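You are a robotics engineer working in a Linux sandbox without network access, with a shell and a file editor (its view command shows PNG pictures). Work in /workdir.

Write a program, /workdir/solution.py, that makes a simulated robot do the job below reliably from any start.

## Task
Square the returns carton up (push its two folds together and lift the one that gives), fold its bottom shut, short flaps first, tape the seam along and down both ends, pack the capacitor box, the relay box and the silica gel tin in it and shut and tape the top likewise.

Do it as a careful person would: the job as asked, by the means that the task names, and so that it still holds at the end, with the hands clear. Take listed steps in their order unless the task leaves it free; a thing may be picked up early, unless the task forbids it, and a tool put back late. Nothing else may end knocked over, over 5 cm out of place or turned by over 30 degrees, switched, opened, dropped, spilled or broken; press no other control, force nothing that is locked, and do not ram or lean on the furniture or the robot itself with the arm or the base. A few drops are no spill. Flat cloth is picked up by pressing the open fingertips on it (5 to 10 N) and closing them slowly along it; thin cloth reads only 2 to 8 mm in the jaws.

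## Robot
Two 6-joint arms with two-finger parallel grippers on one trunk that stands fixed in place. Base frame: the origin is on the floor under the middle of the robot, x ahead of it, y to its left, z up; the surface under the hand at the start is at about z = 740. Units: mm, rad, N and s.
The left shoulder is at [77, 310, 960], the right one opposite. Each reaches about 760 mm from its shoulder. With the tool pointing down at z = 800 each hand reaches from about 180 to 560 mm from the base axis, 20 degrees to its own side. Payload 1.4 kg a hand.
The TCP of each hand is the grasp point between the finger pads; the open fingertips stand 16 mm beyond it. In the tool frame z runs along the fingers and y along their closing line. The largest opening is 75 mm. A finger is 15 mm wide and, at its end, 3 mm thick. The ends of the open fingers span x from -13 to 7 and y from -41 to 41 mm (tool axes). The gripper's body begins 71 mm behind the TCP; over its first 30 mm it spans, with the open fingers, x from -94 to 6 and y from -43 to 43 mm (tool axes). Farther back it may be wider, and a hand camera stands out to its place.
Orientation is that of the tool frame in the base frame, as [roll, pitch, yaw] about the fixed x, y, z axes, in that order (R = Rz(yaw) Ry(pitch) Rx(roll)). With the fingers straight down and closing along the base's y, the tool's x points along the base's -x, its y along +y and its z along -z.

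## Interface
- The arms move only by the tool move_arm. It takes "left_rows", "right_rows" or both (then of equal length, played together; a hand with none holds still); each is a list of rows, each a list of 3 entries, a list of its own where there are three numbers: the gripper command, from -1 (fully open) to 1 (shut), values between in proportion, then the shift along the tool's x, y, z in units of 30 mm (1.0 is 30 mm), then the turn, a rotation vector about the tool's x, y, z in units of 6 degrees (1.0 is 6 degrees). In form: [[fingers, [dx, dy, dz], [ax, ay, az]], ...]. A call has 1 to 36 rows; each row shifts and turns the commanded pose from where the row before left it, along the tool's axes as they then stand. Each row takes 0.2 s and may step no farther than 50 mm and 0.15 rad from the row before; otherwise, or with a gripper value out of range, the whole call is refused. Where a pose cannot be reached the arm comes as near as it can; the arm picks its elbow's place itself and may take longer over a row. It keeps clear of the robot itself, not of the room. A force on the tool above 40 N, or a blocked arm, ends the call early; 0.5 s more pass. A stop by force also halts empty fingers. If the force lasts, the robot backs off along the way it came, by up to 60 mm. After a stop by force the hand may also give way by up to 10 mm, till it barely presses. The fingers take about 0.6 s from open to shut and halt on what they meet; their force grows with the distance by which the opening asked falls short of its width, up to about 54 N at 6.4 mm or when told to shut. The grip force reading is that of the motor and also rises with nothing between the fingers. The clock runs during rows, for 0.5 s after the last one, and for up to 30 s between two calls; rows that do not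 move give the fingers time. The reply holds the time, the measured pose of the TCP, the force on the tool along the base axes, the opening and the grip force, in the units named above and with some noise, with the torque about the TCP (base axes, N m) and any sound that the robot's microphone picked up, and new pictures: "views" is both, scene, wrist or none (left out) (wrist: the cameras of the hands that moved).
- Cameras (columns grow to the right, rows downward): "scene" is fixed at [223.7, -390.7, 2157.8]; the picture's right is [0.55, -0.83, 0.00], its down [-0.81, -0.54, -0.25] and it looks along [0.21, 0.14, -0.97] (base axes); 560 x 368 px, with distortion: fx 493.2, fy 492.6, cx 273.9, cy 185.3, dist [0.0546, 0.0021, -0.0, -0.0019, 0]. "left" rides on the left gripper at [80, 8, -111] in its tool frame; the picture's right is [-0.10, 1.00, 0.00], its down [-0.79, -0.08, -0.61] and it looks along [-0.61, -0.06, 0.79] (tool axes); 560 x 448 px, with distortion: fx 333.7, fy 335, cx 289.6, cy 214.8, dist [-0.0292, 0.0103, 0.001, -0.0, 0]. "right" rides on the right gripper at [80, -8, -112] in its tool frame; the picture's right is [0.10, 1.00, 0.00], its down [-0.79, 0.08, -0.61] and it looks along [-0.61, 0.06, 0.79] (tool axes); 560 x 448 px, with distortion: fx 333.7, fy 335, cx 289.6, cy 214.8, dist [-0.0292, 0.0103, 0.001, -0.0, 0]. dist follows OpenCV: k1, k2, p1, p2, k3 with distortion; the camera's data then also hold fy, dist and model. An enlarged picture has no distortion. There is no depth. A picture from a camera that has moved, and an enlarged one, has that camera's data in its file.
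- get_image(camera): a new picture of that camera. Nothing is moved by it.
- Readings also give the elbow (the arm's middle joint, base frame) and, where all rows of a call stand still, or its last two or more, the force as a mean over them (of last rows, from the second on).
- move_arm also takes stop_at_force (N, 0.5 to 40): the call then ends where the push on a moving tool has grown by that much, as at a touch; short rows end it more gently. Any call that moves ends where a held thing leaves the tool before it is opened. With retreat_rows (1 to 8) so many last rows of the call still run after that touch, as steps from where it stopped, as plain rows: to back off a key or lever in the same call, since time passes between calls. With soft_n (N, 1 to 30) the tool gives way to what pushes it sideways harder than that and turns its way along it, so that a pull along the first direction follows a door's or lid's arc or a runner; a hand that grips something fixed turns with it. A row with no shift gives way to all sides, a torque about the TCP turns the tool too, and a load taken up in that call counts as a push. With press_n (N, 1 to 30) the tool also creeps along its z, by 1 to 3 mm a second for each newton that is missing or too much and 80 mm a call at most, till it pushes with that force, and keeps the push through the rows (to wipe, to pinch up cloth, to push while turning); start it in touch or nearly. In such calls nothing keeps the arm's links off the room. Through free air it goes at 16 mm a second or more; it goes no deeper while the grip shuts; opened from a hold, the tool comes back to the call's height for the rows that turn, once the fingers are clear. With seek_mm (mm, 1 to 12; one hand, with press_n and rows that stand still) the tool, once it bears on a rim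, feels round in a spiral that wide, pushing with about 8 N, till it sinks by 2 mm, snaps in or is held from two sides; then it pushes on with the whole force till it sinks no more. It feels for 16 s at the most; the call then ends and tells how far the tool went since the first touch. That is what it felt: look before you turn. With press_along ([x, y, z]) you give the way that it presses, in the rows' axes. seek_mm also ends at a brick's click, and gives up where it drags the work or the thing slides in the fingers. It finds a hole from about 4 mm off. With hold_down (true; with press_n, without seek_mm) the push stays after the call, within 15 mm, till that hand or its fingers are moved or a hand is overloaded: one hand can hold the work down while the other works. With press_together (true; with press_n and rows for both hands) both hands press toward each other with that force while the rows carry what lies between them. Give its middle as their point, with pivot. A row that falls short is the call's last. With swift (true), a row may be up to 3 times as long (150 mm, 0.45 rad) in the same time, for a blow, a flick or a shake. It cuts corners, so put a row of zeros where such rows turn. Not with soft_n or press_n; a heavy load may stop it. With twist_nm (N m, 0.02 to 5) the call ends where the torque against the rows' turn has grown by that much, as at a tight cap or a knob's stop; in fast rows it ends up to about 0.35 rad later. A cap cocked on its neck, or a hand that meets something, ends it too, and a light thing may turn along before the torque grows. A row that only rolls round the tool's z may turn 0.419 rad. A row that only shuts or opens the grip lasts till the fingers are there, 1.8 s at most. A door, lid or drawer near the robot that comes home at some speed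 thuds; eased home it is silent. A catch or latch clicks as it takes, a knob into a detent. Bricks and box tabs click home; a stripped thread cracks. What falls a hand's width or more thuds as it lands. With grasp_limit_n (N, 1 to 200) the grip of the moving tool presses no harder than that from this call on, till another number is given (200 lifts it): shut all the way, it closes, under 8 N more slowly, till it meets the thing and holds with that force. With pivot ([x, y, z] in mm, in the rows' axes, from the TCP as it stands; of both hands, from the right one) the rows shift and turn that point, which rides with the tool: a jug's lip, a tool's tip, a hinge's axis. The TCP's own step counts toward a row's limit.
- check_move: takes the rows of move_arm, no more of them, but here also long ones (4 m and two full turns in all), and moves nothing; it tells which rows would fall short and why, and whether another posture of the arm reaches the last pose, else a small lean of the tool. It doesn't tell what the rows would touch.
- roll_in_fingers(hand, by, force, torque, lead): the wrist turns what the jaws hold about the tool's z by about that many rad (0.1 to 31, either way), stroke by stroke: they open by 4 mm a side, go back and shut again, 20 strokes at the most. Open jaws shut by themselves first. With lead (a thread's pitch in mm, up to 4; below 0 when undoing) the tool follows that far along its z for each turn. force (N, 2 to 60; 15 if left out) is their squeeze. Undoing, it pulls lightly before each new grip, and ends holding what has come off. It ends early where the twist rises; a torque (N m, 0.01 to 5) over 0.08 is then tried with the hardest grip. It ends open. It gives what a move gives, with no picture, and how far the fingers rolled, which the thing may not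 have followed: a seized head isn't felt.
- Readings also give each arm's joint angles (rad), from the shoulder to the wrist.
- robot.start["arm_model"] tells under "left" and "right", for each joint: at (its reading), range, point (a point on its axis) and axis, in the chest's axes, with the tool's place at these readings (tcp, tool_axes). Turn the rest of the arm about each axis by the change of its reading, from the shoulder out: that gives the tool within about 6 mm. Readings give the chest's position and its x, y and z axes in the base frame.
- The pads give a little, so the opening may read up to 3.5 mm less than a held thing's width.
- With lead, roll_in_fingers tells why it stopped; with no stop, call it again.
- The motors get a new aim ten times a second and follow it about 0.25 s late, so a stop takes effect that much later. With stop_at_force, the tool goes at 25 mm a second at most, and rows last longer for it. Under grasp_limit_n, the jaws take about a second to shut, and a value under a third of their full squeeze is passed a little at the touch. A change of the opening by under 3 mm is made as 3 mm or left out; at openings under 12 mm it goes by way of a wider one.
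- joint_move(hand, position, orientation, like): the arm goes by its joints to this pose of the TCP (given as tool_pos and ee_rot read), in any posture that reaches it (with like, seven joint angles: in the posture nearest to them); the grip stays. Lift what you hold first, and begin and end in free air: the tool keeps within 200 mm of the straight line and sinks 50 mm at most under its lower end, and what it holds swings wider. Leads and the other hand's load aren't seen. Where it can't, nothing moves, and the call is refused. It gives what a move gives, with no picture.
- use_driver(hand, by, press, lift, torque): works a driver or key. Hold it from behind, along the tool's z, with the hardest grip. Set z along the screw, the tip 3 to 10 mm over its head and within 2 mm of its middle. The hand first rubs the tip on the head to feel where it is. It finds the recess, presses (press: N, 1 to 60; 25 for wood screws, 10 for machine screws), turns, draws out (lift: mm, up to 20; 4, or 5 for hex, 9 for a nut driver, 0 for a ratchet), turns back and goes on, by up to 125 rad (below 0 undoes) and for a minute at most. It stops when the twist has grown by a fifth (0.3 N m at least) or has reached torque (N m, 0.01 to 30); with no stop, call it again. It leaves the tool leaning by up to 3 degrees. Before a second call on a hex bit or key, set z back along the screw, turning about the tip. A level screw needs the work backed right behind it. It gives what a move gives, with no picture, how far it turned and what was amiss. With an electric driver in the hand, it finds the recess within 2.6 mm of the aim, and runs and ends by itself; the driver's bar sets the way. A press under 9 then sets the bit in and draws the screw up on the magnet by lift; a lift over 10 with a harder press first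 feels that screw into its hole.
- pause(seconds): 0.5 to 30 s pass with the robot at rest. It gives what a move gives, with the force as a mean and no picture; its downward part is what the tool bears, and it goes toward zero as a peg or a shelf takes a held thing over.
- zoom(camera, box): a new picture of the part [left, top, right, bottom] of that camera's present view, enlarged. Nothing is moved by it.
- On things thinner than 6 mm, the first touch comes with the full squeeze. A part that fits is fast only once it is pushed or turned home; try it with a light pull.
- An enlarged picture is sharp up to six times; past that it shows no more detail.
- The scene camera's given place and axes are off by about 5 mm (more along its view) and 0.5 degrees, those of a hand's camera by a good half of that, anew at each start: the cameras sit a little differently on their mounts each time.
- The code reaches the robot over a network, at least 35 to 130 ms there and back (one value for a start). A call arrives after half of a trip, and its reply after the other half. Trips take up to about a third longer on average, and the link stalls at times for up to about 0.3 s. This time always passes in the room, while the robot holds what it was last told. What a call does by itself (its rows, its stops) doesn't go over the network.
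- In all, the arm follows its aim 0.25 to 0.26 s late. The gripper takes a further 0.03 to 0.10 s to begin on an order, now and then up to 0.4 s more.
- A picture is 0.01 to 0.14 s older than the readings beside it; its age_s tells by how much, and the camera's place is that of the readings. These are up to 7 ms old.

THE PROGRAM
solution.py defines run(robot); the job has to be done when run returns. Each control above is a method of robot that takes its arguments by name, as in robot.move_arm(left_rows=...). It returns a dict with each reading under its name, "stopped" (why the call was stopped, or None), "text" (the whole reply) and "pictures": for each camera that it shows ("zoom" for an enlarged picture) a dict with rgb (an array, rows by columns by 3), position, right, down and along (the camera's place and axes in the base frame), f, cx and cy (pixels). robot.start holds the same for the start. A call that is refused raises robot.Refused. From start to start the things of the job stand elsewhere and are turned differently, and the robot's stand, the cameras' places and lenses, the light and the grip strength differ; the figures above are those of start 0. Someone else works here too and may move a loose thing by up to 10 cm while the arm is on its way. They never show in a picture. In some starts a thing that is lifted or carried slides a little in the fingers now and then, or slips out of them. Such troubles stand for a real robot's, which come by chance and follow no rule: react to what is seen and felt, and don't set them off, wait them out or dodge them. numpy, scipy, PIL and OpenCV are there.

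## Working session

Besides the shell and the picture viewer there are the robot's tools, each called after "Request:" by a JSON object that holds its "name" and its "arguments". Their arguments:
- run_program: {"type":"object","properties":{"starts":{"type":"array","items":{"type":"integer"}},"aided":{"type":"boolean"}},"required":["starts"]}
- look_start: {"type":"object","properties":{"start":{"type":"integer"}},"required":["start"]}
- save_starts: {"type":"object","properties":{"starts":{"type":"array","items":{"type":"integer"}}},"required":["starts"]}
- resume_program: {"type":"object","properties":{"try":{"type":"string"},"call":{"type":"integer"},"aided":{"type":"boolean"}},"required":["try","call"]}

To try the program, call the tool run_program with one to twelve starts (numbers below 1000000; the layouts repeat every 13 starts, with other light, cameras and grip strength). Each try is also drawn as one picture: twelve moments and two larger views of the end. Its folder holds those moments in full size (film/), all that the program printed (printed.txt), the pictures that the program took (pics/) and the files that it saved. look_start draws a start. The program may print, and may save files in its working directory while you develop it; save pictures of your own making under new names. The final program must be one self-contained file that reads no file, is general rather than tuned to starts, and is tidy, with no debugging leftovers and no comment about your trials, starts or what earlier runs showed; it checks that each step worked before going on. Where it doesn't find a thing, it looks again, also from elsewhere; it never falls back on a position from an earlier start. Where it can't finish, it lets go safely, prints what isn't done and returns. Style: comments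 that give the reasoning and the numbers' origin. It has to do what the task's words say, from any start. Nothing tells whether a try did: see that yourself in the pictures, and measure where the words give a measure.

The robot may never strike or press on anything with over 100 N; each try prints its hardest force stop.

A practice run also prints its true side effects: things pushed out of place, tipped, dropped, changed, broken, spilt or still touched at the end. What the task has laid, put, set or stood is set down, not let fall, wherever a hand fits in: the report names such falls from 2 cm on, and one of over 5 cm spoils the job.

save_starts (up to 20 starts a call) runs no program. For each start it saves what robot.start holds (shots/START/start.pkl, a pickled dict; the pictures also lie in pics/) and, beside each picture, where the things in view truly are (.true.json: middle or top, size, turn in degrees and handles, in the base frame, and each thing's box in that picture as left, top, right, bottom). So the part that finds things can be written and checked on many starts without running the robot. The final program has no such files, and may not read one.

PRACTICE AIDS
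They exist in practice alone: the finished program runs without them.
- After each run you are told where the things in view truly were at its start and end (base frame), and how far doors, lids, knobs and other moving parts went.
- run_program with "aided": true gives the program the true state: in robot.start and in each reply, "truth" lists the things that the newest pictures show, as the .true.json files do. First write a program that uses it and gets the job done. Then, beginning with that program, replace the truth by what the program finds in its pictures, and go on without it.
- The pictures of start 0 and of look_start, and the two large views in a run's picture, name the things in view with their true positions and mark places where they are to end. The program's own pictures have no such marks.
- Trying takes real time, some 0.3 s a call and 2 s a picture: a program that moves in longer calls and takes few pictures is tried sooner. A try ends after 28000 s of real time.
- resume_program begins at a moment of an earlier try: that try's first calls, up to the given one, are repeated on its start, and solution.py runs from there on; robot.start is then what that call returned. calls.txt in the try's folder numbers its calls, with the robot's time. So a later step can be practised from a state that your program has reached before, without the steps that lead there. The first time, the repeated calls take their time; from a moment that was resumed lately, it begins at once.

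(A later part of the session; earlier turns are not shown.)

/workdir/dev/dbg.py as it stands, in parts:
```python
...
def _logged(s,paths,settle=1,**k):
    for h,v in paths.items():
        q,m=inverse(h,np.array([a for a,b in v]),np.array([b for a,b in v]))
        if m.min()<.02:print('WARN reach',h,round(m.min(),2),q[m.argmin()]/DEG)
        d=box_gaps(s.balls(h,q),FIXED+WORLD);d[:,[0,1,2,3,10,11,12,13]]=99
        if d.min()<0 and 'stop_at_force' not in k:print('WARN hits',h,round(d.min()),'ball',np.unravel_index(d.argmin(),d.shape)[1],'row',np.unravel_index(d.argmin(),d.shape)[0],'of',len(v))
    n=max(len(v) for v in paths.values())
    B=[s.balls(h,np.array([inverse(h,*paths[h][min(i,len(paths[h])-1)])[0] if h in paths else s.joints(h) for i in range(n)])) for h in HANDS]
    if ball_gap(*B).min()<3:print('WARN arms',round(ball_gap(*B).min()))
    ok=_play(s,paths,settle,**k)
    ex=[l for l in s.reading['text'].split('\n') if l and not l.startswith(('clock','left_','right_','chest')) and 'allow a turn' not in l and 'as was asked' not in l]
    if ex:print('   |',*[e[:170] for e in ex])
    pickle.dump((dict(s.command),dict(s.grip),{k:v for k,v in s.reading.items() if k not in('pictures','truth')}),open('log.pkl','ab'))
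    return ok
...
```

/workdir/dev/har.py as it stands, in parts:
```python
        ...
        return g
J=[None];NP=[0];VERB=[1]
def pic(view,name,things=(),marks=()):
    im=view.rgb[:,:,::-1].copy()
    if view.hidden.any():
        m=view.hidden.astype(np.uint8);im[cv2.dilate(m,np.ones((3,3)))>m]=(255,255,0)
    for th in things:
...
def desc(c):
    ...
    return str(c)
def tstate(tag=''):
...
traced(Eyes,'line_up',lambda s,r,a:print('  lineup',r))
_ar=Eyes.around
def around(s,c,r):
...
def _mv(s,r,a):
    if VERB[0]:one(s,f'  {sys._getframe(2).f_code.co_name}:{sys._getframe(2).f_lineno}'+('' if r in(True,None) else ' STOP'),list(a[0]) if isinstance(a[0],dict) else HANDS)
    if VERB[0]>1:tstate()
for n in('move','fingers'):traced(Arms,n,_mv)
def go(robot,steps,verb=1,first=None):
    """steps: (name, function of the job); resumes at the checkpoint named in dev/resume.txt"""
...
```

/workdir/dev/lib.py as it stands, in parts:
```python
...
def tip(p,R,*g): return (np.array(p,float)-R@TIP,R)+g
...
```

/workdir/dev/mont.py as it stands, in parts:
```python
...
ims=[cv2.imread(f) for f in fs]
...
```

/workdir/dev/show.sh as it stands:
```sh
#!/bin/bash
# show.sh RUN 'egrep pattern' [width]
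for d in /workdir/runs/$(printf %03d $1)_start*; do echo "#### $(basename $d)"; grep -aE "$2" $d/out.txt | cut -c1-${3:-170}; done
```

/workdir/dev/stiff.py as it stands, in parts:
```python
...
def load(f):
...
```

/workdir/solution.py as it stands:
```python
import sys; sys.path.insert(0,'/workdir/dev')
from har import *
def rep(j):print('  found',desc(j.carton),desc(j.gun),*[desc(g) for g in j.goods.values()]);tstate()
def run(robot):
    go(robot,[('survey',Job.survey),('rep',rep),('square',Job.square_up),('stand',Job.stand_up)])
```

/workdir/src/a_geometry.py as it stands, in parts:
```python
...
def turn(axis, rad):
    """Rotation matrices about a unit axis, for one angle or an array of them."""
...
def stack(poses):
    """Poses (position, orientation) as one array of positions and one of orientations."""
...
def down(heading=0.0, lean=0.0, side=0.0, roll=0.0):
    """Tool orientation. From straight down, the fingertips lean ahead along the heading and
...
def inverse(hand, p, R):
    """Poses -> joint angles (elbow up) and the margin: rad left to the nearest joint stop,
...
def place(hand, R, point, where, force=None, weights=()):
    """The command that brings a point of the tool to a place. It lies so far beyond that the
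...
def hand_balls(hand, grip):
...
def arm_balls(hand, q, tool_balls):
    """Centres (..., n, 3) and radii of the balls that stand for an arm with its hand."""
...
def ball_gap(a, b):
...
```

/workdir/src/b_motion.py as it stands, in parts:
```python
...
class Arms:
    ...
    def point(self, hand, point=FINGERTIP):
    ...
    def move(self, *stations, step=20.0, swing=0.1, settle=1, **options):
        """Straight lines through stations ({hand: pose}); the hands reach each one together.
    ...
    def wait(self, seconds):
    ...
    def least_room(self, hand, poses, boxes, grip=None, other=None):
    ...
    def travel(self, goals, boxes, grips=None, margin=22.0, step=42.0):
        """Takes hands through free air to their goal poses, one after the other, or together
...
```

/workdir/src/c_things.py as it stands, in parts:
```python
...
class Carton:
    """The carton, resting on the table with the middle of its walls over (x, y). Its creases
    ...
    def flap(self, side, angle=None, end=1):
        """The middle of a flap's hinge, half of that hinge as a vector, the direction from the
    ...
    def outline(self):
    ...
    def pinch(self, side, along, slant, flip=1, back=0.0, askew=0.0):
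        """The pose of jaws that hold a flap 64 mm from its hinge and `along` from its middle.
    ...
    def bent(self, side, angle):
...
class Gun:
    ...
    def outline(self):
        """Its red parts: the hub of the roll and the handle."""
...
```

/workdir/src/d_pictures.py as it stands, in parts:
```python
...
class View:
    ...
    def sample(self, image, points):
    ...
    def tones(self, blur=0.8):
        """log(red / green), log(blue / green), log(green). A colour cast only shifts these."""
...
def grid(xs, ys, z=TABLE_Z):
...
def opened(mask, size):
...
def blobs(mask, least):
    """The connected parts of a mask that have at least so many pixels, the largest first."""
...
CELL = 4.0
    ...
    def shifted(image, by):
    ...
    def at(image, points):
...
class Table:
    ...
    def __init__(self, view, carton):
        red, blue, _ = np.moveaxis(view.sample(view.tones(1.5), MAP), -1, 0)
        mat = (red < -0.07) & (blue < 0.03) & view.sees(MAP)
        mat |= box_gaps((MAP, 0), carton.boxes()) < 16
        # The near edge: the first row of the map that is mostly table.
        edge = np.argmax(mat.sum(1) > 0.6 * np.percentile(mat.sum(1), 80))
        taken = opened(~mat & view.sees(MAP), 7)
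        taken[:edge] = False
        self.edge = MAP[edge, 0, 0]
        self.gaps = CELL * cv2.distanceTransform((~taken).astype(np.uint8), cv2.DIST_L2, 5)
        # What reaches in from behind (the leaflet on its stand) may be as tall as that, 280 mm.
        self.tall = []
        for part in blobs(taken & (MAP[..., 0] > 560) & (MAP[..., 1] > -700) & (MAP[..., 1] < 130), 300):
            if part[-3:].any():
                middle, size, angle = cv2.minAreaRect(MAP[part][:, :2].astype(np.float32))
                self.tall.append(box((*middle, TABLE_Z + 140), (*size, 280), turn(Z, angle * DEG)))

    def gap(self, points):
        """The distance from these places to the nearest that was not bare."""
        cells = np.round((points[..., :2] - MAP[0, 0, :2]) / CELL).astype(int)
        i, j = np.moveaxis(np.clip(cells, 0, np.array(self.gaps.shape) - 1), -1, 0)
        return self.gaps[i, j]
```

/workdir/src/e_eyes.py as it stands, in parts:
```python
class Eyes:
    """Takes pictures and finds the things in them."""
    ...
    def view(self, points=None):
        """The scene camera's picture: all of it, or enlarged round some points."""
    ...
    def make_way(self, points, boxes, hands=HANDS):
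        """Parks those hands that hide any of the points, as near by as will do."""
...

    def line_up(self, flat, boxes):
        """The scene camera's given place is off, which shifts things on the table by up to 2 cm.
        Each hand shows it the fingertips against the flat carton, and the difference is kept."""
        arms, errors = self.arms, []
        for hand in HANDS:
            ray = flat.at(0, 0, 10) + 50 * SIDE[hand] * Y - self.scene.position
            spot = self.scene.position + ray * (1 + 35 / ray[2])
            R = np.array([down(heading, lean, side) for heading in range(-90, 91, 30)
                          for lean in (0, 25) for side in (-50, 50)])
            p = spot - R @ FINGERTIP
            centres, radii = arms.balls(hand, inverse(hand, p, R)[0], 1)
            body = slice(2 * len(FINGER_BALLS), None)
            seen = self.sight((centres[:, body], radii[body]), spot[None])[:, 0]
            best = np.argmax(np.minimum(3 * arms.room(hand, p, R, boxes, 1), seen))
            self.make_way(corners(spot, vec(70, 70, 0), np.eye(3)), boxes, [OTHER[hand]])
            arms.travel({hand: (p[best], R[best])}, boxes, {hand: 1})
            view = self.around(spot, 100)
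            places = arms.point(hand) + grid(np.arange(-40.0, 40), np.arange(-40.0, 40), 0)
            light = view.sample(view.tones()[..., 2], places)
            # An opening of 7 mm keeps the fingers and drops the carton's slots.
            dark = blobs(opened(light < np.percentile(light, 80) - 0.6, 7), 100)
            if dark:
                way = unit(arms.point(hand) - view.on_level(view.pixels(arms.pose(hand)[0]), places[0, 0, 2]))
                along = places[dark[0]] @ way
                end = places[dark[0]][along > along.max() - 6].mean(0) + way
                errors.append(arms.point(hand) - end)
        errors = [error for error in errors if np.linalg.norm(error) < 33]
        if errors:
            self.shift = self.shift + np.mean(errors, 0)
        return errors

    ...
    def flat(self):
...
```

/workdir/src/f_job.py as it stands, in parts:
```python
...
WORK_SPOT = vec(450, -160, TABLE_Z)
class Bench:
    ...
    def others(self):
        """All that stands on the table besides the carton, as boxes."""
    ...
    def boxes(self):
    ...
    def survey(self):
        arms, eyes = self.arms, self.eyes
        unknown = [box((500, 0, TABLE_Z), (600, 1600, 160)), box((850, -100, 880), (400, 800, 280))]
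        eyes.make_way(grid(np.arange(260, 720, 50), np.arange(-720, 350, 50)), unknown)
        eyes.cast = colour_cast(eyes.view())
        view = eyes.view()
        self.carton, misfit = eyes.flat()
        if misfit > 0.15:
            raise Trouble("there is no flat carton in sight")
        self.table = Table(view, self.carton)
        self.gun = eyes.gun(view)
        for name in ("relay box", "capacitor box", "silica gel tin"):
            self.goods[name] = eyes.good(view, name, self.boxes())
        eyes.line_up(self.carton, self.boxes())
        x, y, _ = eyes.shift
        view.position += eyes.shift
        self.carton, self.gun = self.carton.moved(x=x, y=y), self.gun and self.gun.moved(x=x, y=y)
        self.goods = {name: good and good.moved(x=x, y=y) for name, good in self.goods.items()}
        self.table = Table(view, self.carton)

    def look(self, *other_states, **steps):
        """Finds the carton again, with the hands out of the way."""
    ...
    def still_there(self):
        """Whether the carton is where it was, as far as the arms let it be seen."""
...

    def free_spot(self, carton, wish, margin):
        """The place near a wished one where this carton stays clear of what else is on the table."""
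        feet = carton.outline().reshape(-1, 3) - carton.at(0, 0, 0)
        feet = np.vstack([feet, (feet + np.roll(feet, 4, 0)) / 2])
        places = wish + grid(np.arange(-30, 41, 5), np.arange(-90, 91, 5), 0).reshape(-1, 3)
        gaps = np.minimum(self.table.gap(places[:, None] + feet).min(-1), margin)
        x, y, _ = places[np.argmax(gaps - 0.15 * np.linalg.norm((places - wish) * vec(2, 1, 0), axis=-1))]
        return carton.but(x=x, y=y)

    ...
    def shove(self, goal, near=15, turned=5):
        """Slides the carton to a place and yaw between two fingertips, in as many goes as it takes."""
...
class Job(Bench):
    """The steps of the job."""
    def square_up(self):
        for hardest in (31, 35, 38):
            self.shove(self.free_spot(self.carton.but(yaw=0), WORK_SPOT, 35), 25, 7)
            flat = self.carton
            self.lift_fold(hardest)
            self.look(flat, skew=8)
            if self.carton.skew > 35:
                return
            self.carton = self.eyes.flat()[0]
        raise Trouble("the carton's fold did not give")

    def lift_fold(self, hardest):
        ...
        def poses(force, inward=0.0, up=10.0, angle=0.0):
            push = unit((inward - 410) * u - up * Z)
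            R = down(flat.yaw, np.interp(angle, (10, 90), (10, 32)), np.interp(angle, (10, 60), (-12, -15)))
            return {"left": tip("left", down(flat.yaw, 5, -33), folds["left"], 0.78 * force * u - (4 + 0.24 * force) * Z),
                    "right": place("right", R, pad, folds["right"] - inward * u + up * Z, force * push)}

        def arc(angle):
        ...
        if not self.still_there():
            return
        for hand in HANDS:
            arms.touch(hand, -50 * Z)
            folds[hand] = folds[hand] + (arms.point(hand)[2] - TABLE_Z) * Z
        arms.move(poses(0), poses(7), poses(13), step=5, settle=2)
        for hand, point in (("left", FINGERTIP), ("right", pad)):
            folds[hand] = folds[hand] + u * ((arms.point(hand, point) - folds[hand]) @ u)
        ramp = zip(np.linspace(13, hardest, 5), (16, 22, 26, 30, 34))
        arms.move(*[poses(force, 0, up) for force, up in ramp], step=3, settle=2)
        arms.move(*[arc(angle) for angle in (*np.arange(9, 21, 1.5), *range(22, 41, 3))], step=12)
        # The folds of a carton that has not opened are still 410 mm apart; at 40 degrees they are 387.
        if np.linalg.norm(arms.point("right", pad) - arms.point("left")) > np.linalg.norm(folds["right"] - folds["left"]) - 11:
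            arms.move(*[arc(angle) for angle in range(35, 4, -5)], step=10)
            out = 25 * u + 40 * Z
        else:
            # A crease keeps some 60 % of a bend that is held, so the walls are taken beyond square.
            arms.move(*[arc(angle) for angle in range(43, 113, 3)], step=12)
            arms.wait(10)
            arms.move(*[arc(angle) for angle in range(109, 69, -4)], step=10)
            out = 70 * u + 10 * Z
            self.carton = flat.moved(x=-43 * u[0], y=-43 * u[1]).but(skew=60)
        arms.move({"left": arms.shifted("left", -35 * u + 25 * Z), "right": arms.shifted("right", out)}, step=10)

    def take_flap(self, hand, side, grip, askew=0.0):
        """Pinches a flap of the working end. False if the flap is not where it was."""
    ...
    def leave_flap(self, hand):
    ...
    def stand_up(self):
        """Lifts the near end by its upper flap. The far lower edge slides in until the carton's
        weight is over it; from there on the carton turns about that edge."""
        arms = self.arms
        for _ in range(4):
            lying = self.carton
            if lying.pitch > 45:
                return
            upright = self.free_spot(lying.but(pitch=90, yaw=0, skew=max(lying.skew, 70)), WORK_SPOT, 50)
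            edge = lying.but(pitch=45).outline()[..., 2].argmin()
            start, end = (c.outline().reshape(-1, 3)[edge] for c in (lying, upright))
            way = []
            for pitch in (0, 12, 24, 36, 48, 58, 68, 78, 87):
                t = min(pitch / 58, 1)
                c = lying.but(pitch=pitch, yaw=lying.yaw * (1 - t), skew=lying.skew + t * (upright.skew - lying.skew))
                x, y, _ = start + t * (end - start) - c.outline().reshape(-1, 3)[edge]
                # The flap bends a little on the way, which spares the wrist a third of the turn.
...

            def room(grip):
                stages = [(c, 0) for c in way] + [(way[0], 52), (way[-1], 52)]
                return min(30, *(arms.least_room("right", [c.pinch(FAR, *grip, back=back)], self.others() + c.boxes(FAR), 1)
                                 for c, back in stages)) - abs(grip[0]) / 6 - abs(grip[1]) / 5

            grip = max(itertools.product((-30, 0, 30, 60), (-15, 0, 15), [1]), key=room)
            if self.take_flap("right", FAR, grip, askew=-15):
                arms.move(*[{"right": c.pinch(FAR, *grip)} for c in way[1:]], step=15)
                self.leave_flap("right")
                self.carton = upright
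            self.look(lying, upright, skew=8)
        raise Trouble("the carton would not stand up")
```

```bash
cd /workdir; dev/show.sh 52 'found|lineup|shove C|look|  T |FAIL|WARN|DONE|==' 190 | grep -v 'T end'; grep -a 'lift_fold\|touch' runs/052_start6/out.txt | head -24 | cut -c1-170; tail -12 runs/052_start17/out.txt | cut -c1-170
```

```text
#### 052_start17
== survey call=0 t=0
  lineup [array([-15.3, -24.1,  -0. ]), array([-1.6, -7.6,  0. ])]
== rep call=16 t=36
  found C(408,-365,y-8,p0,s2) G(435,-695,y10) rel([438  59 782],y70) cap([490 -43 788],y65) sil([279 131 793],y-0)
== square call=17 t=36
  shove C(450,-160,y0,p0,s2) -> C(450,-160,y-0,p0,s2) [(array([-208.,  -56.,    3.]), array([ 0.5,  0.4, -0.7])), (array([208., -56.,   3.]), array([ 0.1,  0. , -1. ]))]
  look t=63 C(469,-171,y-4,p0,s2)
FAILED square Trouble('an arm was stopped on its way')
#### 052_start20
== survey call=0 t=0
  lineup [array([ 2.7, -5.4, -0. ]), array([3.7, 5.6, 0. ])]
== rep call=13 t=26
  found C(309,-197,y-2,p0,s2) G(363,-610,y-7) rel([385 140 782],y99) cap([505 166 788],y113) sil([272 117 793],y-0)
== square call=14 t=26
  shove C(445,-200,y0,p0,s2) -> C(445,-200,y-0,p0,s2) [(array([-208.,    0.,    3.]), array([ 0.2,  0. , -1. ])), (array([208.,   0.,   3.]), array([ 0.1,  0. , -1. ]))]
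  look t=51 C(429,-193,y2,p0,s2)
  look t=103 C(424,-158,y2,p0,s58)
== stand call=38 t=103
  look t=135 C(432,-163,y1,p90,s62)
DONE t=135
#### 052_start22
== survey call=0 t=0
  lineup [array([  9.8, -23.5,  -0. ]), array([ 12.8, -10.5,  -0. ])]
== rep call=14 t=29
  found C(545,-311,y85,p0,s2) G(513,-674,y16) rel([470  61 782],y85) cap([607  -2 788],y148) sil([352  48 793],y1)
== square call=15 t=29
  shove C(430,-250,y0,p0,s2) -> C(463,-267,y24,p0,s2) [(array([-156.,  139.,    3.]), array([ 0.4, -0.2, -0.9])), (array([-156., -139.,    3.]), array([-0.4, -0.1, -0.9]))]
WARN reach left 0.02 [-33.   68.2  43.7  52.1 -22.8 116.9]
  look t=59 C(465,-272,y26,p0,s2)
  shove C(430,-250,y0,p0,s2) -> C(430,-250,y0,p0,s2) [(array([-208.,    0.,    3.]), array([ 0.2,  0. , -1. ])), (array([208.,   0.,   3.]), array([ 0.1,  0.4, -0.9]))]
  look t=86 C(434,-259,y1,p0,s2)
  look t=137 C(429,-233,y2,p0,s58)
== stand call=49 t=137
WARN reach right -0.0 [ 53.4   7.5 175.1 -58.8 -63.3 -63.1]
WARN reach right 0.0 [ 50.3  11.7 174.8 -65.9 -60.6 -66.7]
  look t=172 C(509,-207,y2,p90,s55)
DONE t=172
#### 052_start6
== survey call=0 t=0
WARN hits left -11 ball 5 row 2 of 20
  lineup [array([16.5, 28. , -0. ]), array([-1.3,  6.2,  0. ])]
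== rep call=14 t=28
  found C(505,-77,y5,p0,s2) G(510,-453,y-12) rel([501 279 782],y101) cap([605 344 788],y159) sil([618 202 793],y7)
== square call=15 t=28
  shove C(450,-160,y0,p0,s2) -> C(450,-160,y-0,p0,s2) [(array([-208.,    0.,    3.]), array([ 0.2,  0. , -1. ])), (array([208.,   0.,   3.]), array([ 0.1,  0.4, -0.9]))]
  look t=51 C(460,-130,y1,p0,s2)
  shove C(450,-160,y0,p0,s2) -> C(450,-160,y-0,p0,s2) [(array([-208.,    0.,    3.]), array([ 0.2,  0. , -1. ])), (array([208.,   0.,   3.]), array([ 0.1,  0. , -1. ]))]
  look t=76 C(452,-129,y2,p0,s2)
  shove C(450,-160,y0,p0,s2) -> C(450,-160,y-0,p0,s2) [(array([-208.,    0.,    3.]), array([ 0.2,  0. , -1. ])), (array([208.,   0.,   3.]), array([ 0.1,  0. , -1. ]))]
  look t=98 C(448,-130,y2,p0,s2)
  shove C(450,-160,y0,p0,s2) -> C(450,-160,y0,p0,s2) [(array([-208.,    0.,    3.]), array([ 0.2,  0. , -1. ])), (array([208.,   0.,   3.]), array([ 0.1,  0. , -1. ]))]
  look t=121 C(447,-135,y2,p0,s2)
  look t=173 C(447,-136,y4,p0,s-3)
  look t=256 C(449,-132,y6,p0,s-3)
  shove C(450,-160,y0,p0,s2) -> C(450,-160,y-0,p0,s2) [(array([-208.,    0.,    3.]), array([ 0.2,  0. , -1. ])), (array([208.,   0.,   3.]), array([ 0.1,  0. , -1. ]))]
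  look t=306 C(447,-157,y2,p0,s2)
  look t=359 C(446,-134,y5,p0,s-4)
FAILED square Trouble("the carton's fold did not give")
  touch:88 STOP t=37 | l [485 153 741] e=[0 0 0] F=[2 0 2]
  touch:88 STOP t=39 | r [ 525 -307  749] e=[0 0 0] F=[0 0 2]
  touch:88 STOP t=63 | l [454 100 741] e=[0 0 0] F=[0 0 2]
  touch:88 STOP t=66 | r [ 463 -360  740] e=[0 0 0] F=[-2  0  0]
  touch:88 STOP t=86 | l [443 102 741] e=[0 0 0] F=[0 0 1]
  touch:88 STOP t=89 | r [ 463 -358  740] e=[0 0 0] F=[-1  0  0]
  touch:88 STOP t=108 | l [442 100 741] e=[0 0 0] F=[-1  0  0]
  touch:88 STOP t=111 | r [ 453 -360  740] e=[0 0 0] F=[3 0 2]
  touch:88 STOP t=129 | l [440  98 742] e=[0 0 0] F=[-3  0  1]
  touch:88 STOP t=132 | r [ 455 -363  743] e=[0 0 0] F=[1 2 1]
  lift_fold:178 t=135 | l [438  76 742] e=[ 1 16 -4] F=[ 0 13  7] | r [ 458 -331  743] e=[  3 -26   2] F=[ 1 -9  1]
  lift_fold:182 STOP t=142 | l [437  81 742] e=[0 0 0] F=[0 5 4] | r [ 460 -325  769] e=[0 0 0] F=[ 0 -1 -1]
  lift_fold:183 t=148 | l [437  68 743] e=[-2 -5  1] F=[-1  0  0] | r [ 453 -266  844] e=[-1  5  1] F=[ 2  1 -1]
  lift_fold:190 t=154 | l [437  69 742] e=[-3 -8  3] F=[ 0 -1  0] | r [451 -88 901] e=[2 3 8] F=[-1 -2  0]
  lift_fold:192 t=169 | l [438  70 742] e=[-2 -7  3] F=[2 0 2] | r [ 454 -199  902] e=[1 2 4] F=[ 0 -1  0]
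  lift_fold:195 t=171 | l [438 108 763] e=[-1 -4 -1] F=[ 2  0 -1] | r [ 454 -269  908] e=[0 2 1] F=[1 0 0]
  touch:88 STOP t=212 | l [429  91 742] e=[0 0 0] F=[0 0 0]
  touch:88 STOP t=214 | r [ 463 -359  743] e=[0 0 0] F=[1 0 1]
  lift_fold:178 t=218 | l [428  78 742] e=[ 0 19 -5] F=[-2 14 11] | r [ 462 -326  743] e=[  1 -21   3] F=[ 1 -7  4]
  lift_fold:182 STOP t=225 | l [429  81 742] e=[0 0 0] F=[0 4 4] | r [ 470 -326  765] e=[0 0 0] F=[1 0 1]
  lift_fold:183 t=231 | l [428  69 742] e=[-2 -6  1] F=[0 0 0] | r [ 456 -261  842] e=[-2  4 -1] F=[ 1 -1  0]
  lift_fold:190 t=236 | l [428  72 742] e=[-3 -8  3] F=[0 0 1] | r [448 -84 905] e=[ 1  2 12] F=[-3 -3 -1]
  lift_fold:192 t=252 | l [428  72 742] e=[-3 -7  3] F=[ 1 -1  0] | r [ 454 -193  903] e=[0 2 6] F=[-1  0  0]
  lift_fold:195 t=254 | l [426 109 764] e=[-2 -5 -1] F=[ 2  0 -1] | r [ 456 -264  908] e=[-3  2  1] F=[2 1 0]
Traceback (most recent call last):
  File "/workdir/src/f_job.py", line 146, in square_up
    self.lift_fold(hardest)
    ~~~~~~~~~~~~~~^^^^^^^^^
  File "/workdir/src/f_job.py", line 171, in lift_fold
    arms.travel({h: (p - 20 * SIDE[h] * u + 30 * Z, R) for h, (p, R) in poses(0).items()}, self.boxes(),
    ~~~~~~~~~~~^^^^^^^^^^^^^^^^^^^^^^^^^^^^^^^^^^^^^^^^^^^^^^^^^^^^^^^^^^^^^^^^^^^^^^^^^^^^^^^^^^^^^^^^^
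  File "/workdir/src/b_motion.py", line 181, in travel
    raise Trouble("an arm was stopped on its way")
dbg.Trouble: an arm was stopped on its way
```

```bash
cd /workdir; python3 dev/mont.py 52 'v*_tip.jpg' 4 0.7
```

```text
8 pics
```

View /tmp/a.png

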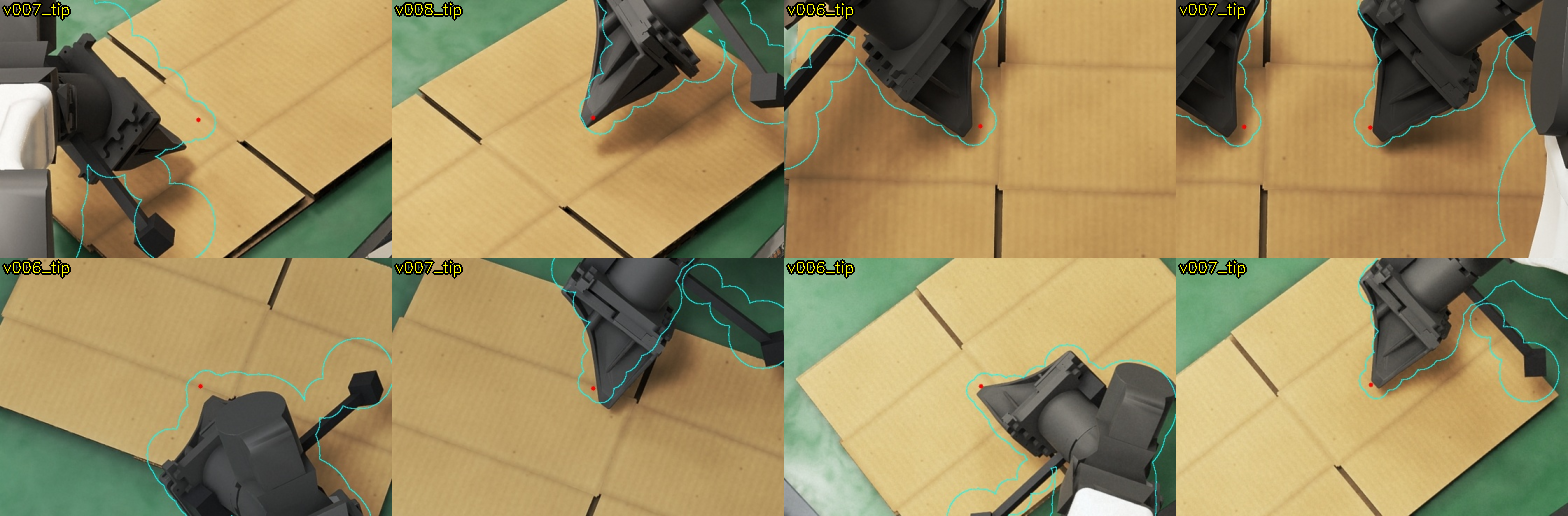

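```bash
cd /workdir; grep -a '   |' runs/052_start*/out.txt | cut -c1-260 | sort | uniq -c | sort -rn | head; grep -a 'lift_fold\|take_flap\|stand_up\|leave' runs/052_start2[02]/out.txt | cut -d: -f2- | cut -c1-170; grep -n 'blocked' -r runs/0[0-3]*/out.txt | head -3
```

```text
     16 runs/052_start6/out.txt:   | stops so far: 2
      9 runs/052_start6/out.txt:   | stops so far: 1
      5 runs/052_start6/out.txt:   | stops so far: 3
      2 runs/052_start22/out.txt:   | the left forearm leant on something, up to 8 N
      1 runs/052_start6/out.txt:   | stops so far: 3 stopped in row 34 (right hand): the arm was blocked; the commanded pose is now the measured one
      1 runs/052_start6/out.txt:   | stops so far: 2 stopped in row 32 (right hand): the arm was blocked (hand on something outside); the commanded pose is now the measured one
      1 runs/052_start6/out.txt:   | stops so far: 1 stopped in row 32 (right hand): the arm was blocked; the commanded pose is now the measured one
      1 runs/052_start20/out.txt:   | the left forearm leant on something, up to 7 N
      1 runs/052_start20/out.txt:   | the left forearm leant on something, up to 6 N
      1 runs/052_start17/out.txt:   | stops so far: 1, the hardest at 40 N stopped in row 11 (left hand): the force on the tool passed its limit at 40 N (the readings are from after the stop); the commanded pose is now the measured one
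  lift_fold:178 t=67 | l [418  13 747] e=[ 2  9 -5] F=[-2  6  3] | r [ 440 -390  740] e=[  1 -27   4] F=[ -1 -10   3]
  lift_fold:182 t=74 | l [408  17 746] e=[  0  38 -20] F=[ 1 25 13] | r [ 453 -370  764] e=[ 19 -78   0] F=[  4 -27   2]
  lift_fold:183 t=78 | l [410  22 745] e=[-9 11 -1] F=[-3 10 10] | r [ 439 -343  843] e=[  1 -13   3] F=[ 0 -5  1]
  lift_fold:190 t=84 | l [409  22 745] e=[-9  7  1] F=[-2  7  8] | r [ 424 -176  895] e=[ -6 -25   5] F=[-2 -8  3]
  lift_fold:192 t=99 | l [410  22 745] e=[-9  7  1] F=[-2  9 11] | r [ 436 -260  897] e=[ 1 -1  2] F=[-1  0  1]
  lift_fold:195 t=101 | l [419  49 767] e=[ 1  0 -2] F=[ 1 -1 -1] | r [ 437 -330  904] e=[-1  0  0] F=[0 0 0]
  take_flap:203 t=119 | r [ 326 -209  888] e=[ 0 -1  1] F=[0 1 1] w=56.8
  take_flap:204 t=122 | r [ 326 -208  890] e=[0 0 2] F=[ 0  0 -1] w=3.2
  stand_up:240 t=128 | r [ 511 -196  989] e=[7 0 9] F=[-2 -2  7] w=3.2
  leave_flap:211 t=129 | r [ 505 -196  982] e=[1 0 2] F=[1 1 0] w=30.0
  leave_flap:212 t=131 | r [ 483 -179 1032] e=[0 1 1] F=[-1  0 -1] w=30.0
  lift_fold:178 t=101 | l [422 -51 744] e=[-3 12 -6] F=[1 6 4] | r [ 448 -455  737] e=[  6 -25   5] F=[ 0 -8  6]
  lift_fold:182 t=108 | l [415 -46 744] e=[ -1  38 -20] F=[ 3 22 11] | r [ 464 -436  761] e=[ 24 -79   2] F=[  2 -25   2]
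  lift_fold:183 t=112 | l [419 -41 742] e=[-9 12 -3] F=[1 5 6] | r [ 444 -409  840] e=[  3 -13   3] F=[ 3 -5  1]
  lift_fold:190 t=118 | l [427 -40 742] e=[-3  9 -1] F=[-2  7  5] | r [ 436 -244  896] e=[ -1 -27   8] F=[-3 -8  5]
  lift_fold:192 t=133 | l [429 -47 743] e=[-1  2  0] F=[-2  1  1] | r [ 442 -328  895] e=[ 3 -3  3] F=[ 1 -1  1]
  lift_fold:195 t=135 | l [429 -14 766] e=[ 0  0 -2] F=[ 2 -1 -1] | r [ 441 -396  902] e=[ 0 -1  1] F=[-1  1 -1]
  take_flap:203 t=155 | r [ 330 -253  887] e=[ 0 -1  0] F=[0 1 0] w=56.3
  take_flap:204 t=159 | r [ 331 -252  890] e=[1 0 3] F=[ 0 -1 -1] w=3.1
  stand_up:240 t=165 | r [ 504 -214  993] e=[ 9 -3 13] F=[-1 -2  6] w=3.1
  leave_flap:211 t=166 | r [ 498 -211  984] e=[ 3 -1  4] F=[-3 -2  0] w=30.1
  leave_flap:212 t=168 | r [ 474 -195 1033] e=[1 0 1] F=[2 0 0] w=30.1
```

```bash
cd /workdir; grep -a -B3 'leant' runs/052_start2[02]/out.txt | cut -d/ -f2- | cut -c1-150; for r in $(seq -w 010 033); do for d in runs/0$r* runs/$r*; do [ -f $d/solution.py ] && echo "$d: $(grep -a 'pop(\|RR=\|side' $d/solution.py | head -2 | tr '\n' ' ' | cut -c1-130) $(grep -ac blocked $d/out.txt 2>/dev/null)"; done; done 2>/dev/null
```

```text
052_start20/out.txt-  lift_fold:178 t=67 | l [418  13 747] e=[ 2  9 -5] F=[-2  6  3] | r [ 440 -390  740] e=[  1 -27   4] F=[ -1 -10   3]
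052_start20/out.txt-  lift_fold:182 t=74 | l [408  17 746] e=[  0  38 -20] F=[ 1 25 13] | r [ 453 -370  764] e=[ 19 -78   0] F=[  4 -27   2]
052_start20/out.txt-  lift_fold:183 t=78 | l [410  22 745] e=[-9 11 -1] F=[-3 10 10] | r [ 439 -343  843] e=[  1 -13   3] F=[ 0 -5  1]
052_start20/out.txt:   | the left forearm leant on something, up to 7 N
052_start20/out.txt-  lift_fold:190 t=84 | l [409  22 745] e=[-9  7  1] F=[-2  7  8] | r [ 424 -176  895] e=[ -6 -25   5] F=[-2 -8  3]
052_start20/out.txt:   | the left forearm leant on something, up to 6 N
--
052_start22/out.txt-  lift_fold:178 t=101 | l [422 -51 744] e=[-3 12 -6] F=[1 6 4] | r [ 448 -455  737] e=[  6 -25   5] F=[ 0 -8  6]
052_start22/out.txt-  lift_fold:182 t=108 | l [415 -46 744] e=[ -1  38 -20] F=[ 3 22 11] | r [ 464 -436  761] e=[ 24 -79   2] F=[  2 -25   2]
052_start22/out.txt-  lift_fold:183 t=112 | l [419 -41 742] e=[-9 12 -3] F=[1 5 6] | r [ 444 -409  840] e=[  3 -13   3] F=[ 3 -5  1]
052_start22/out.txt:   | the left forearm leant on something, up to 8 N
052_start22/out.txt-  lift_fold:190 t=118 | l [427 -40 742] e=[-3  9 -1] F=[-2  7  5] | r [ 436 -244  896] e=[ -1 -27   8] F=[-3 -8  5]
052_start22/out.txt:   | the left forearm leant on something, up to 8 N
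runs/010_start19:     RL=down(yaw,5,-33);RR=down(yaw,15,40)  0
runs/010_start6:     RL=down(yaw,5,-33);RR=down(yaw,15,40)  0
runs/011_start19:     RL=down(yaw,5,-33);RR=down(yaw,15,40)  0
runs/012_start6:     RL=down(yaw,5,-33);RR=down(yaw,10,-13)  0
runs/013_start6:     RL=down(yaw,5,-33);RR=down(yaw,10,-13)  0
runs/014_start6:     RL=down(yaw,5,-33);RR=down(yaw,10,-13)  0
runs/015_start6:     RL=down(yaw,5,-33);RR=down(yaw,10,-13)  0
runs/016_start6:  0
runs/017_start6:  0
runs/018_start6:  0
runs/019_start6:  0
runs/020_start6:  0
runs/021_start6:  0
runs/022_start12:     RL=down(yaw,5,-33);RR=down(yaw,10,-20)  0
runs/023_start5:     RL=down(yaw,5,-33);RR=down(yaw,10,-20)  0
runs/024_start5:  0
runs/025_start5:  0
runs/026_start6:  0
runs/027_start6:  0
runs/028_start6:  0
runs/029_start6:  0
runs/030_start6:  0
runs/031_start6:  0
runs/032_start6:  0
runs/033_start19:     pop(a,(-12,12)[variant()%2])  0
runs/033_start6:     pop(a,(-12,12)[variant()%2])  0
```

```bash
cd /workdir; for d in runs/033_start6 runs/033_start19; do echo $d; head -14 $d/out.txt | cut -c1-150; done; echo; head -12 runs/011_start19/out.txt | cut -c1-170; python3 - <<'E'
import sys;sys.path.insert(0,'/workdir/dev')
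from dbg import *
f=open('runs/052_start20/log.pkl','rb')
try:
    while True:
        c,g,r=pickle.load(f)
        if 'leant' in r['text']:
            B=[arm_balls(h,inverse(h,vec(*r[h+'_tool_pos']),Rotation.from_euler('xyz',r[h+'_ee_rot']).as_matrix())[0],hand_balls(h,1)) for h in HANDS]
            print(r['clock'],ball_gap(*B),r['text'][-200:],B[0][0][-4:])
except EOFError:pass
E
```

```text
runs/033_start6
variant 1 /workdir/runs/033_start6
   S  ton=[491  -7 742] y-85 t0 LW=2
z {'left': np.float64(1.992952560290405), 'right': np.float64(2.2791313376736753)}
13 t=14 | l [477 122 741] e=[ 1 21 -5] F=[ 0 15 11] | r [ 519 -279  748] e=[  6 -24  -8] F=[ 2 -7 -1]
   2.0 0 [492.0, 7.0, 743.0]
17 t=15 | l [477 121 742] e=[ 2 26 -8] F=[-2 19 11] | r [ 520 -277  754] e=[  9 -34 -12] F=[  3 -11  -2]
   2.0 1 [492.0, 7.0, 745.0]
21 t=17 | l [476 120 742] e=[  4  31 -11] F=[ 0 21 14] | r [ 523 -275  760] e=[ 13 -44 -15] F=[  0 -15   0]
   2.0 2 [493.0, 7.0, 746.0]
26 t=19 | l [476 119 742] e=[  5  38 -16] F=[-1 25 16] | r [ 524 -273  764] e=[ 18 -56 -21] F=[  0 -20   1]
   2.3 2 [493.0, 7.0, 747.0]
31 t=22 | l [475 117 742] e=[  6  43 -20] F=[-1 26 12] | r [ 526 -270  768] e=[ 23 -67 -27] F=[  4 -23   1]
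   9.6 0 [493.0, 6.0, 742.0]
   S  ton=[493   6 742] y-83 t0 LW=10
runs/033_start19
variant 0 /workdir/runs/033_start19
   S  ton=[491  -7 742] y-85 t0 LW=2
z {'left': np.float64(2.389805140171916), 'right': np.float64(3.9001717268258744)}
13 t=12 | l [477 119 742] e=[ 2 18 -5] F=[ 1 12  9] | r [ 519 -283  746] e=[  4 -26  -1] F=[ 4 -8 -1]
   2.0 0 [490.0, 3.0, 742.0]
17 t=14 | l [477 118 742] e=[ 3 23 -9] F=[-2 15  8] | r [ 519 -282  753] e=[  6 -38   0] F=[  4 -14  -1]
   2.0 1 [490.0, 3.0, 744.0]
21 t=16 | l [476 117 742] e=[  4  28 -12] F=[ 1 18 10] | r [ 520 -280  757] e=[  8 -49  -1] F=[  2 -17   0]
   6.6 0 [490.0, 3.0, 742.0]
   S  ton=[490   3 742] y-85 t0 LW=7
arc19.5 t=19 | l [475 128 741] e=[-1 10 -2] F=[-3  8  8] | r [ 516 -271  787] e=[  2 -23   1] F=[ 4 -8  0]
   S  ton=[487  11 746] y-85 t2 LW=12
arc58 t=22 | l [475 129 741] e=[-2  4  1] F=[-1  6  5] | r [ 510 -213  876] e=[  0 -15   2] F=[ 2 -5  2]
   S  ton=[486  10 742] y-85 t0 LW=52

   STATE  C=[491.0, -7.0, 742.0] yaw=-85.0 tilt=0 LW=2
touch t=10 | l tip=[478.9 116.8 741.8] e=[0.6 5.3 0.5] F=[-0.1  3.9  4.5] | r tip=[ 517.5 -290.8  747.9] e=[ 3.2 -9.2 -5.7] F=[-3.6 -2.4  0.3]
   STATE  C=[492.0, -1.0, 749.0] yaw=-84.0 tilt=3 LW=2
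   STATE  C=[493.0, -1.0, 749.0] yaw=-84.0 tilt=3 LW=2
   STATE  C=[491.0, -1.0, 750.0] yaw=-83.0 tilt=4 LW=2
83.6 173.38159042714832 n about the tool's z of: [1.745, -2.443]
the left forearm leant on something, up to 7 N
chest position: [-0.1, 0.0, 960.0]
chest axes: [[1.0, 0.0, 0.0002], [0.0, 1.0, -0.0001], [-0.0002, 0.0001, 1.0]] [[ 147.1  258.8 1032.9]
 [  95.3  283.3  978.2]
 [ 468.9  106.5  911.5]
 [ 492.1   95.5  920. ]]
98.8 261.15665553737 n about the tool's z of: [2.094, -2.094]
the left forearm leant on something, up to 6 N
chest position: [-0.2, 0.1, 960.0]
chest axes: [[1.0, 0.0, 0.0002], [0.0, 1.0, -0.0002], [-0.0002, 0.0002, 1.0]] [[ 147.   258.6 1033. ]
 [  95.3  283.2  978.2]
 [ 468.8  105.7  911.9]
 [ 491.9   94.7  920.4]]
```

```bash
cd /workdir; python3 - <<'E'
s=open('src/d_pictures.py').read()
s=s.replace('''        self.gaps = CELL * cv2.distanceTransform((~taken).astype(np.uint8), cv2.DIST_L2, 5)
''','''        outside, inside = (cv2.distanceTransform(m.astype(np.uint8), cv2.DIST_L2, 5) for m in (~taken, taken))
        self.gaps = CELL * (outside - inside)
''')
s=s.replace('''to the nearest that was not bare."""''','''to the nearest that was not bare (below 0 inside those)."""''')
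open('src/d_pictures.py','w').write(s)
s=open('src/e_eyes.py').read()
a=s.index("    def line_up");b=s.index("            R = np.array([down(heading, lean, side)")
s=s[:a]+'''    def line_up(self, place, boxes):
        """The scene camera's given place is off, which shifts things on the table by up to 2 cm.
        Each hand shows it the fingertips over a clear place, and the difference is kept."""
        arms, errors = self.arms, []
        for hand in HANDS:
            ray = place + 60 * SIDE[hand] * Y - self.scene.position
            spot = self.scene.position + ray * (1 + 45 / ray[2])
'''+s[b:]
s=s.replace('''            light = view.sample(view.tones()[..., 2], places)
            # An opening of 7 mm keeps the fingers and drops the carton's slots.
            dark = blobs(opened(light < np.percentile(light, 80) - 0.6, 7), 100)
''','''            red, blue, light = np.moveaxis(view.sample(view.tones(2), places), -1, 0)
            # The fingers are a dark grey. An opening of 7 mm drops the carton's slots.
            dark = blobs(opened((np.hypot(red, blue) < 0.17) & (light < 4.85), 7), 100)
''')
s=s.replace("for lean in (0, 25) for side in (-50, 50)])","for lean in (0, 25) for side in (-40, 40)])")
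s=s.replace('''                errors.append(arms.point(hand) - end)
''','''                errors.append(arms.point(hand) - end)
                DEBUG(view, end, arms.point(hand))
''')
open('src/e_eyes.py','w').write(s)
s=open('src/f_job.py').read()
s=s.replace("eyes.line_up(self.carton, self.boxes())","eyes.line_up(self.free_spot(Carton(0, 0, 0), 50).at(0, 0, 0), self.boxes())")
s=s.replace('''    def free_spot(self, carton, wish, margin):
        """The place near a wished one where this carton stays clear of what else is on the table."""''','''    def free_spot(self, carton, margin):
        """This carton at the place nearest to the work spot where it is clear of other things."""''')
s=s.replace("places = wish + grid(np.arange(-30, 41, 5), np.arange(-90, 91, 5), 0)","places = WORK_SPOT + grid(np.arange(-30, 41, 5), np.arange(-220, 91, 5), 0)")
s=s.replace("(places - wish)","(places - WORK_SPOT)").replace(", WORK_SPOT, 35)",", 35)").replace(", WORK_SPOT, 50)",", 25)")
s=s.replace('''tip("left", down(flat.yaw, 5, -33), folds["left"], 0.78''','''tip("left", held, folds["left"], 0.78''')
s=s.replace('''            R = down(flat.yaw, np.interp(angle, (10, 90), (10, 32)), np.interp(angle, (10, 60), (-12, -15)))
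''','''            R = down(flat.yaw, np.interp(angle, (10, 90), (10, 32)), np.interp(angle, (10, 60), (SR[0], -15)))
            held = down(flat.yaw, 5, np.interp(angle, (60, 105), (-33, -46)))
''')
s=s.replace('''        ramp = zip(np.linspace(13, hardest, 5), (16, 22, 26, 30, 34))
        arms.move(*[poses(force, 0, up) for force, up in ramp], step=3, settle=2)
''','''        for force, up in zip(np.linspace(13, hardest, 5), (16, 22, 26, 30, 34)):
            arms.move(poses(force, 0, up), step=4, settle=2)
''')
s=s.replace('''        if np.linalg.norm(arms.point("right", pad) - arms.point("left")) > np.linalg.norm(folds["right"] - folds["left"]) - 11:
            arms.move(*[arc(angle) for angle in range(35, 4, -5)], step=10)
''','''        closer = np.linalg.norm(folds["right"] - folds["left"]) - np.linalg.norm(arms.point("right", pad) - arms.point("left"))
        if not 11 < closer < 45:
            arms.move(poses(0, 0, 30), step=10)
''')
s=s.replace("for hardest in (31, 35, 38):","for hardest in (36, 39, 41):")
s=s.replace("range(43, 113, 3)","range(43, 119, 3)").replace("range(109, 69, -4)","range(113, 69, -4)")
a=s.index("            def room(grip):");b=s.index("                self.carton = upright")
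s=s[:a]+'''            stages = [(c, 0) for c in way[::2]] + [(way[0], 52), (way[-1], 52)]
            grips = list(itertools.product(range(-60, 91, 30), range(-60, 61, 15), (1, -1)))
            rooms = np.array([np.min([arms.room(hand, *stack(c.pinch(FAR, *grip, back=back) for grip in grips),
                                                self.others() + c.boxes(FAR), 0) for c, back in stages], 0) for hand in HANDS])
            # Held in the middle and straight on, the carton is least inclined to twist.
            hand, grip = np.unravel_index(np.argmax(np.minimum(rooms, 22) - np.abs(grips) @ vec(0.1, 0.12, 0)), rooms.shape)
            print("   grip", HANDS[hand], grips[grip], rooms[hand, grip], upright.middle)
            hand, grip = HANDS[hand], grips[grip]
            self.eyes.make_way(np.array([c.outline() for c in way]), self.boxes(), [OTHER[hand]])
            if self.take_flap(hand, FAR, grip, askew=-15):
                arms.move(*[{hand: c.pinch(FAR, *grip)} for c in way[1:]], step=15)
                self.leave_flap(hand)
'''+s[b:]
open('src/f_job.py','w').write(s)
s=open('dev/har.py').read()
a=s.index("_ar=Eyes.around");b=s.index("def _mv")
s=s[:a]+"dbg.DEBUG=lambda v,*m:pic(v,'tip',marks=m)\ndbg.SR=SR=[0]\n"+s[b:]
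s=s.replace("    if VERB[0]>1:tstate()","    if VERB[0]>1 or sys._getframe(2).f_code.co_name in WATCH:tstate()")
s=s.replace("J=[None]","WATCH=set();J=[None]")
open('dev/har.py','w').write(s)
s=open('dev/dbg.py').read()
s=s.replace("and 'as was asked' not in l]","and 'as was asked' not in l and not re.fullmatch(r'stops so far: \\d+.{0,25}',l)]")
open('dev/dbg.py','w').write(s)
E
cat >> src/f_job.py <<'E'

    def fold_short_flaps(self, farthest):
        """Open jaws push both short flaps in together, which also squares the carton. They are
        held beyond square, so that they stay nearly shut."""
        arms = self.arms
        self.shove(self.free_spot(self.carton.but(yaw=0), 25), 45, 14)
        square, tips = self.carton.but(skew=90), vec(-10, 0, 14)

        def pose(hand, lean, angle, off=3.0):
            hinge, _, out, normal = square.flap(LEFT if hand == "left" else RIGHT, angle)
            # The jaws start askew, as the walls still are.
            R = turn(-normal, -SIDE[hand] * 8 * DEG * np.clip(1 - angle / 90, 0, 1)) @ down(square.yaw - 90 * SIDE[hand], lean)
            return place(hand, R, tips, hinge + 66 * out - off * normal - 17 * SIDE[hand] * square.v)

        leans = {h: max((28, 36, 45, 20, 12), key=lambda lean: min(15, arms.least_room(
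            h, [pose(h, lean, 0, 55), pose(h, lean, 60), pose(h, lean, farthest)], self.others(), -1))) for h in HANDS}

        def poses(angle, off=3.0):
            return {h: pose(h, leans[h], angle, off) for h in HANDS}

        arms.travel(poses(0, 55), self.boxes(), dict(left=-1, right=-1))
        if self.still_there():
            arms.move(*[poses(angle) for angle in np.linspace(0, farthest, 14)], step=7)
            arms.wait(20)
            arms.move(*[poses(angle) for angle in np.linspace(farthest, 65, 5)], poses(65, 45), step=12)
            self.carton = square.bent(LEFT, 75).bent(RIGHT, 75)
        self.look(skew=5)

    def fold_long_flap(self, side):
        """The left hand takes a long flap by its left corner and bends it in. For the first one,
        the right hand holds the short flaps down with the back of its fingers meanwhile."""
        arms, carton, s = self.arms, self.carton, 1 if side == FAR else -1
        grip = (103 * s, -74 * s, -s)

        def bend(angles, lower=4.0):
            poses = [carton.bent(side, angle).pinch(side, *grip) for angle in angles]
            arms.move(*[{"left": (p - lower * Z, R)} for p, R in poses], step=12)

        def ski(height):
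            R = down(carton.yaw + 92, 39, 0, 180)
            return {"right": place("right", R, vec(-53, 0, -25), carton.at(0, -38, carton.top() - 6 + height))}

        if not self.take_flap("left", side, grip):
            return
        if side == FAR:
            arms.travel(ski(50), self.boxes(), {"right": 1})
            arms.move(ski(-12), step=7)
            bend(range(8, 49, 8))
            arms.move(ski(45), step=10)
            arms.move({"right": arms.shifted("right", 170 * carton.u - 20 * carton.v + 20 * Z)})
            bend((56, 64, 72, 80, 86))
        else:
            bend((*range(8, 81, 8), 86))
        arms.wait(12)
        bend((75, 65, 55, 50), 0)
        self.leave_flap("left")
        self.carton = carton.bent(side, 47).bent(LEFT, 88).bent(RIGHT, 88)

    def fold_flaps(self, farthest=125):
        self.fold_short_flaps(farthest)
        for side in (FAR, NEAR):
            self.fold_long_flap(side)
            self.look(skew=3)
E
cat > solution.py <<'E'
import sys; sys.path.insert(0,'/workdir/dev')
from har import *
def rep(j):print('  found',desc(j.carton),desc(j.gun),*[desc(g) for g in j.goods.values()]);tstate()
def run(robot):
    WATCH.update(['lift_fold','bend','fold_short_flaps','fold_long_flap']);SR[0]=4
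    go(robot,[('survey',Job.survey),('rep',rep),('square',Job.square_up),('stand',Job.stand_up),('fold',Job.fold_flaps)])
E
sed -i 's/if not 11 < closer < 45:/if not 11 < closer < 45 and not MOCK:/' src/f_job.py
for s in 22 17; do python3 dev/mock.py $s | tail -12; grep -E 'shove C|FAIL|DONE|grip' /tmp/mock/out.txt | cut -c1-200 | head; done
```

```text
WARN reach right -0.03 [  5.6  32.1  56.6  89.6  11.9 -86.4]   after   fold_short_flaps:2
WARN reach right -0.01 [  3.7  30.2  59.2  88.9  10.4 -81.3]   after   fold_short_flaps:2
WARN reach right 0.01 [-20.8  24.5  85.3  87.7  35.5  61.6]   after   fold_long_flap:298
mock end   look t=195 C(450,-175,y0,p90
  shove C(440,-215,y0,p0,s2) -> C(467,-238,y24,p0,s2) [(array([-156.,  139.,    3.]), array([ 0.4,  0.1, -0.9])), (array([-156., -139.,    3.]), array([-0.4, -0.1, -0.9]))]
  shove C(440,-215,y0,p0,s2) -> C(440,-215,y0,p0,s2) [(array([-208.,    0.,    3.]), array([ 0.2,  0. , -1. ])), (array([208.,   0.,   3.]), array([ 0.1,  0.4, -0.9]))]
   grip right (0, -15, 1) 15.96470910880984 [ 450. -175.  876.]
DONE t=195
WARN reach left -0.0 [-43.2  80.9  33.9  34.9 -25.1 -50.8]   after   lift_fold:183 t=57
WARN reach left -0.0 [-43.5  80.9  33.8  33.8 -26.6 -51.6]   after   lift_fold:183 t=59
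WARN reach left -0.0 [-43.9  80.9  33.8  32.8 -28.1 -52.4]   after   lift_fold:183 t=61
WARN reach left -0.0 [-43.7  80.9  33.8  33.3 -27.4 -52. ]   after   lift_fold:183 t=63
WARN reach left 0.0 [-42.   80.8  34.1  38.4 -20.1 -48.2]   after   lift_fold:184 t=67
WARN reach left -0.01 [-42.7  53.2  30.5  62.7 -31.9  39.8]   after   fold_short_flaps:2
WARN reach right -0.06 [ -2.2  32.3  56.4  91.3  12.  -94.3]   after   fold_short_flaps:2
WARN reach left 0.01 [-40.3  48.7  35.5  63.  -29.1  36.4]   after   fold_short_flaps:2
WARN reach right -0.03 [ -3.4  30.2  58.5  89.6  11.2 -88.1]   after   fold_short_flaps:2
WARN reach right -0.13 [-28.5  31.3  75.5  95.5  32.8  52.8]   after   fold_long_flap:298
WARN reach right -0.06 [-32.2  29.   76.6  91.7  30.8  49.2]   after   leave_flap:214 t=1
mock end   look t=176 C(450,-230,y0,p90
  shove C(455,-370,y0,p0,s2) -> C(455,-370,y0,p0,s2) [(array([-208.,    0.,    3.]), array([ 0.5,  0.4, -0.7])), (array([208.,   0.,   3.]), array([ 0.1,  0. , -1. ]))]
   grip right (60, 30, -1) 17.99106850979029 [ 450. -230.  876.]
DONE t=176
```

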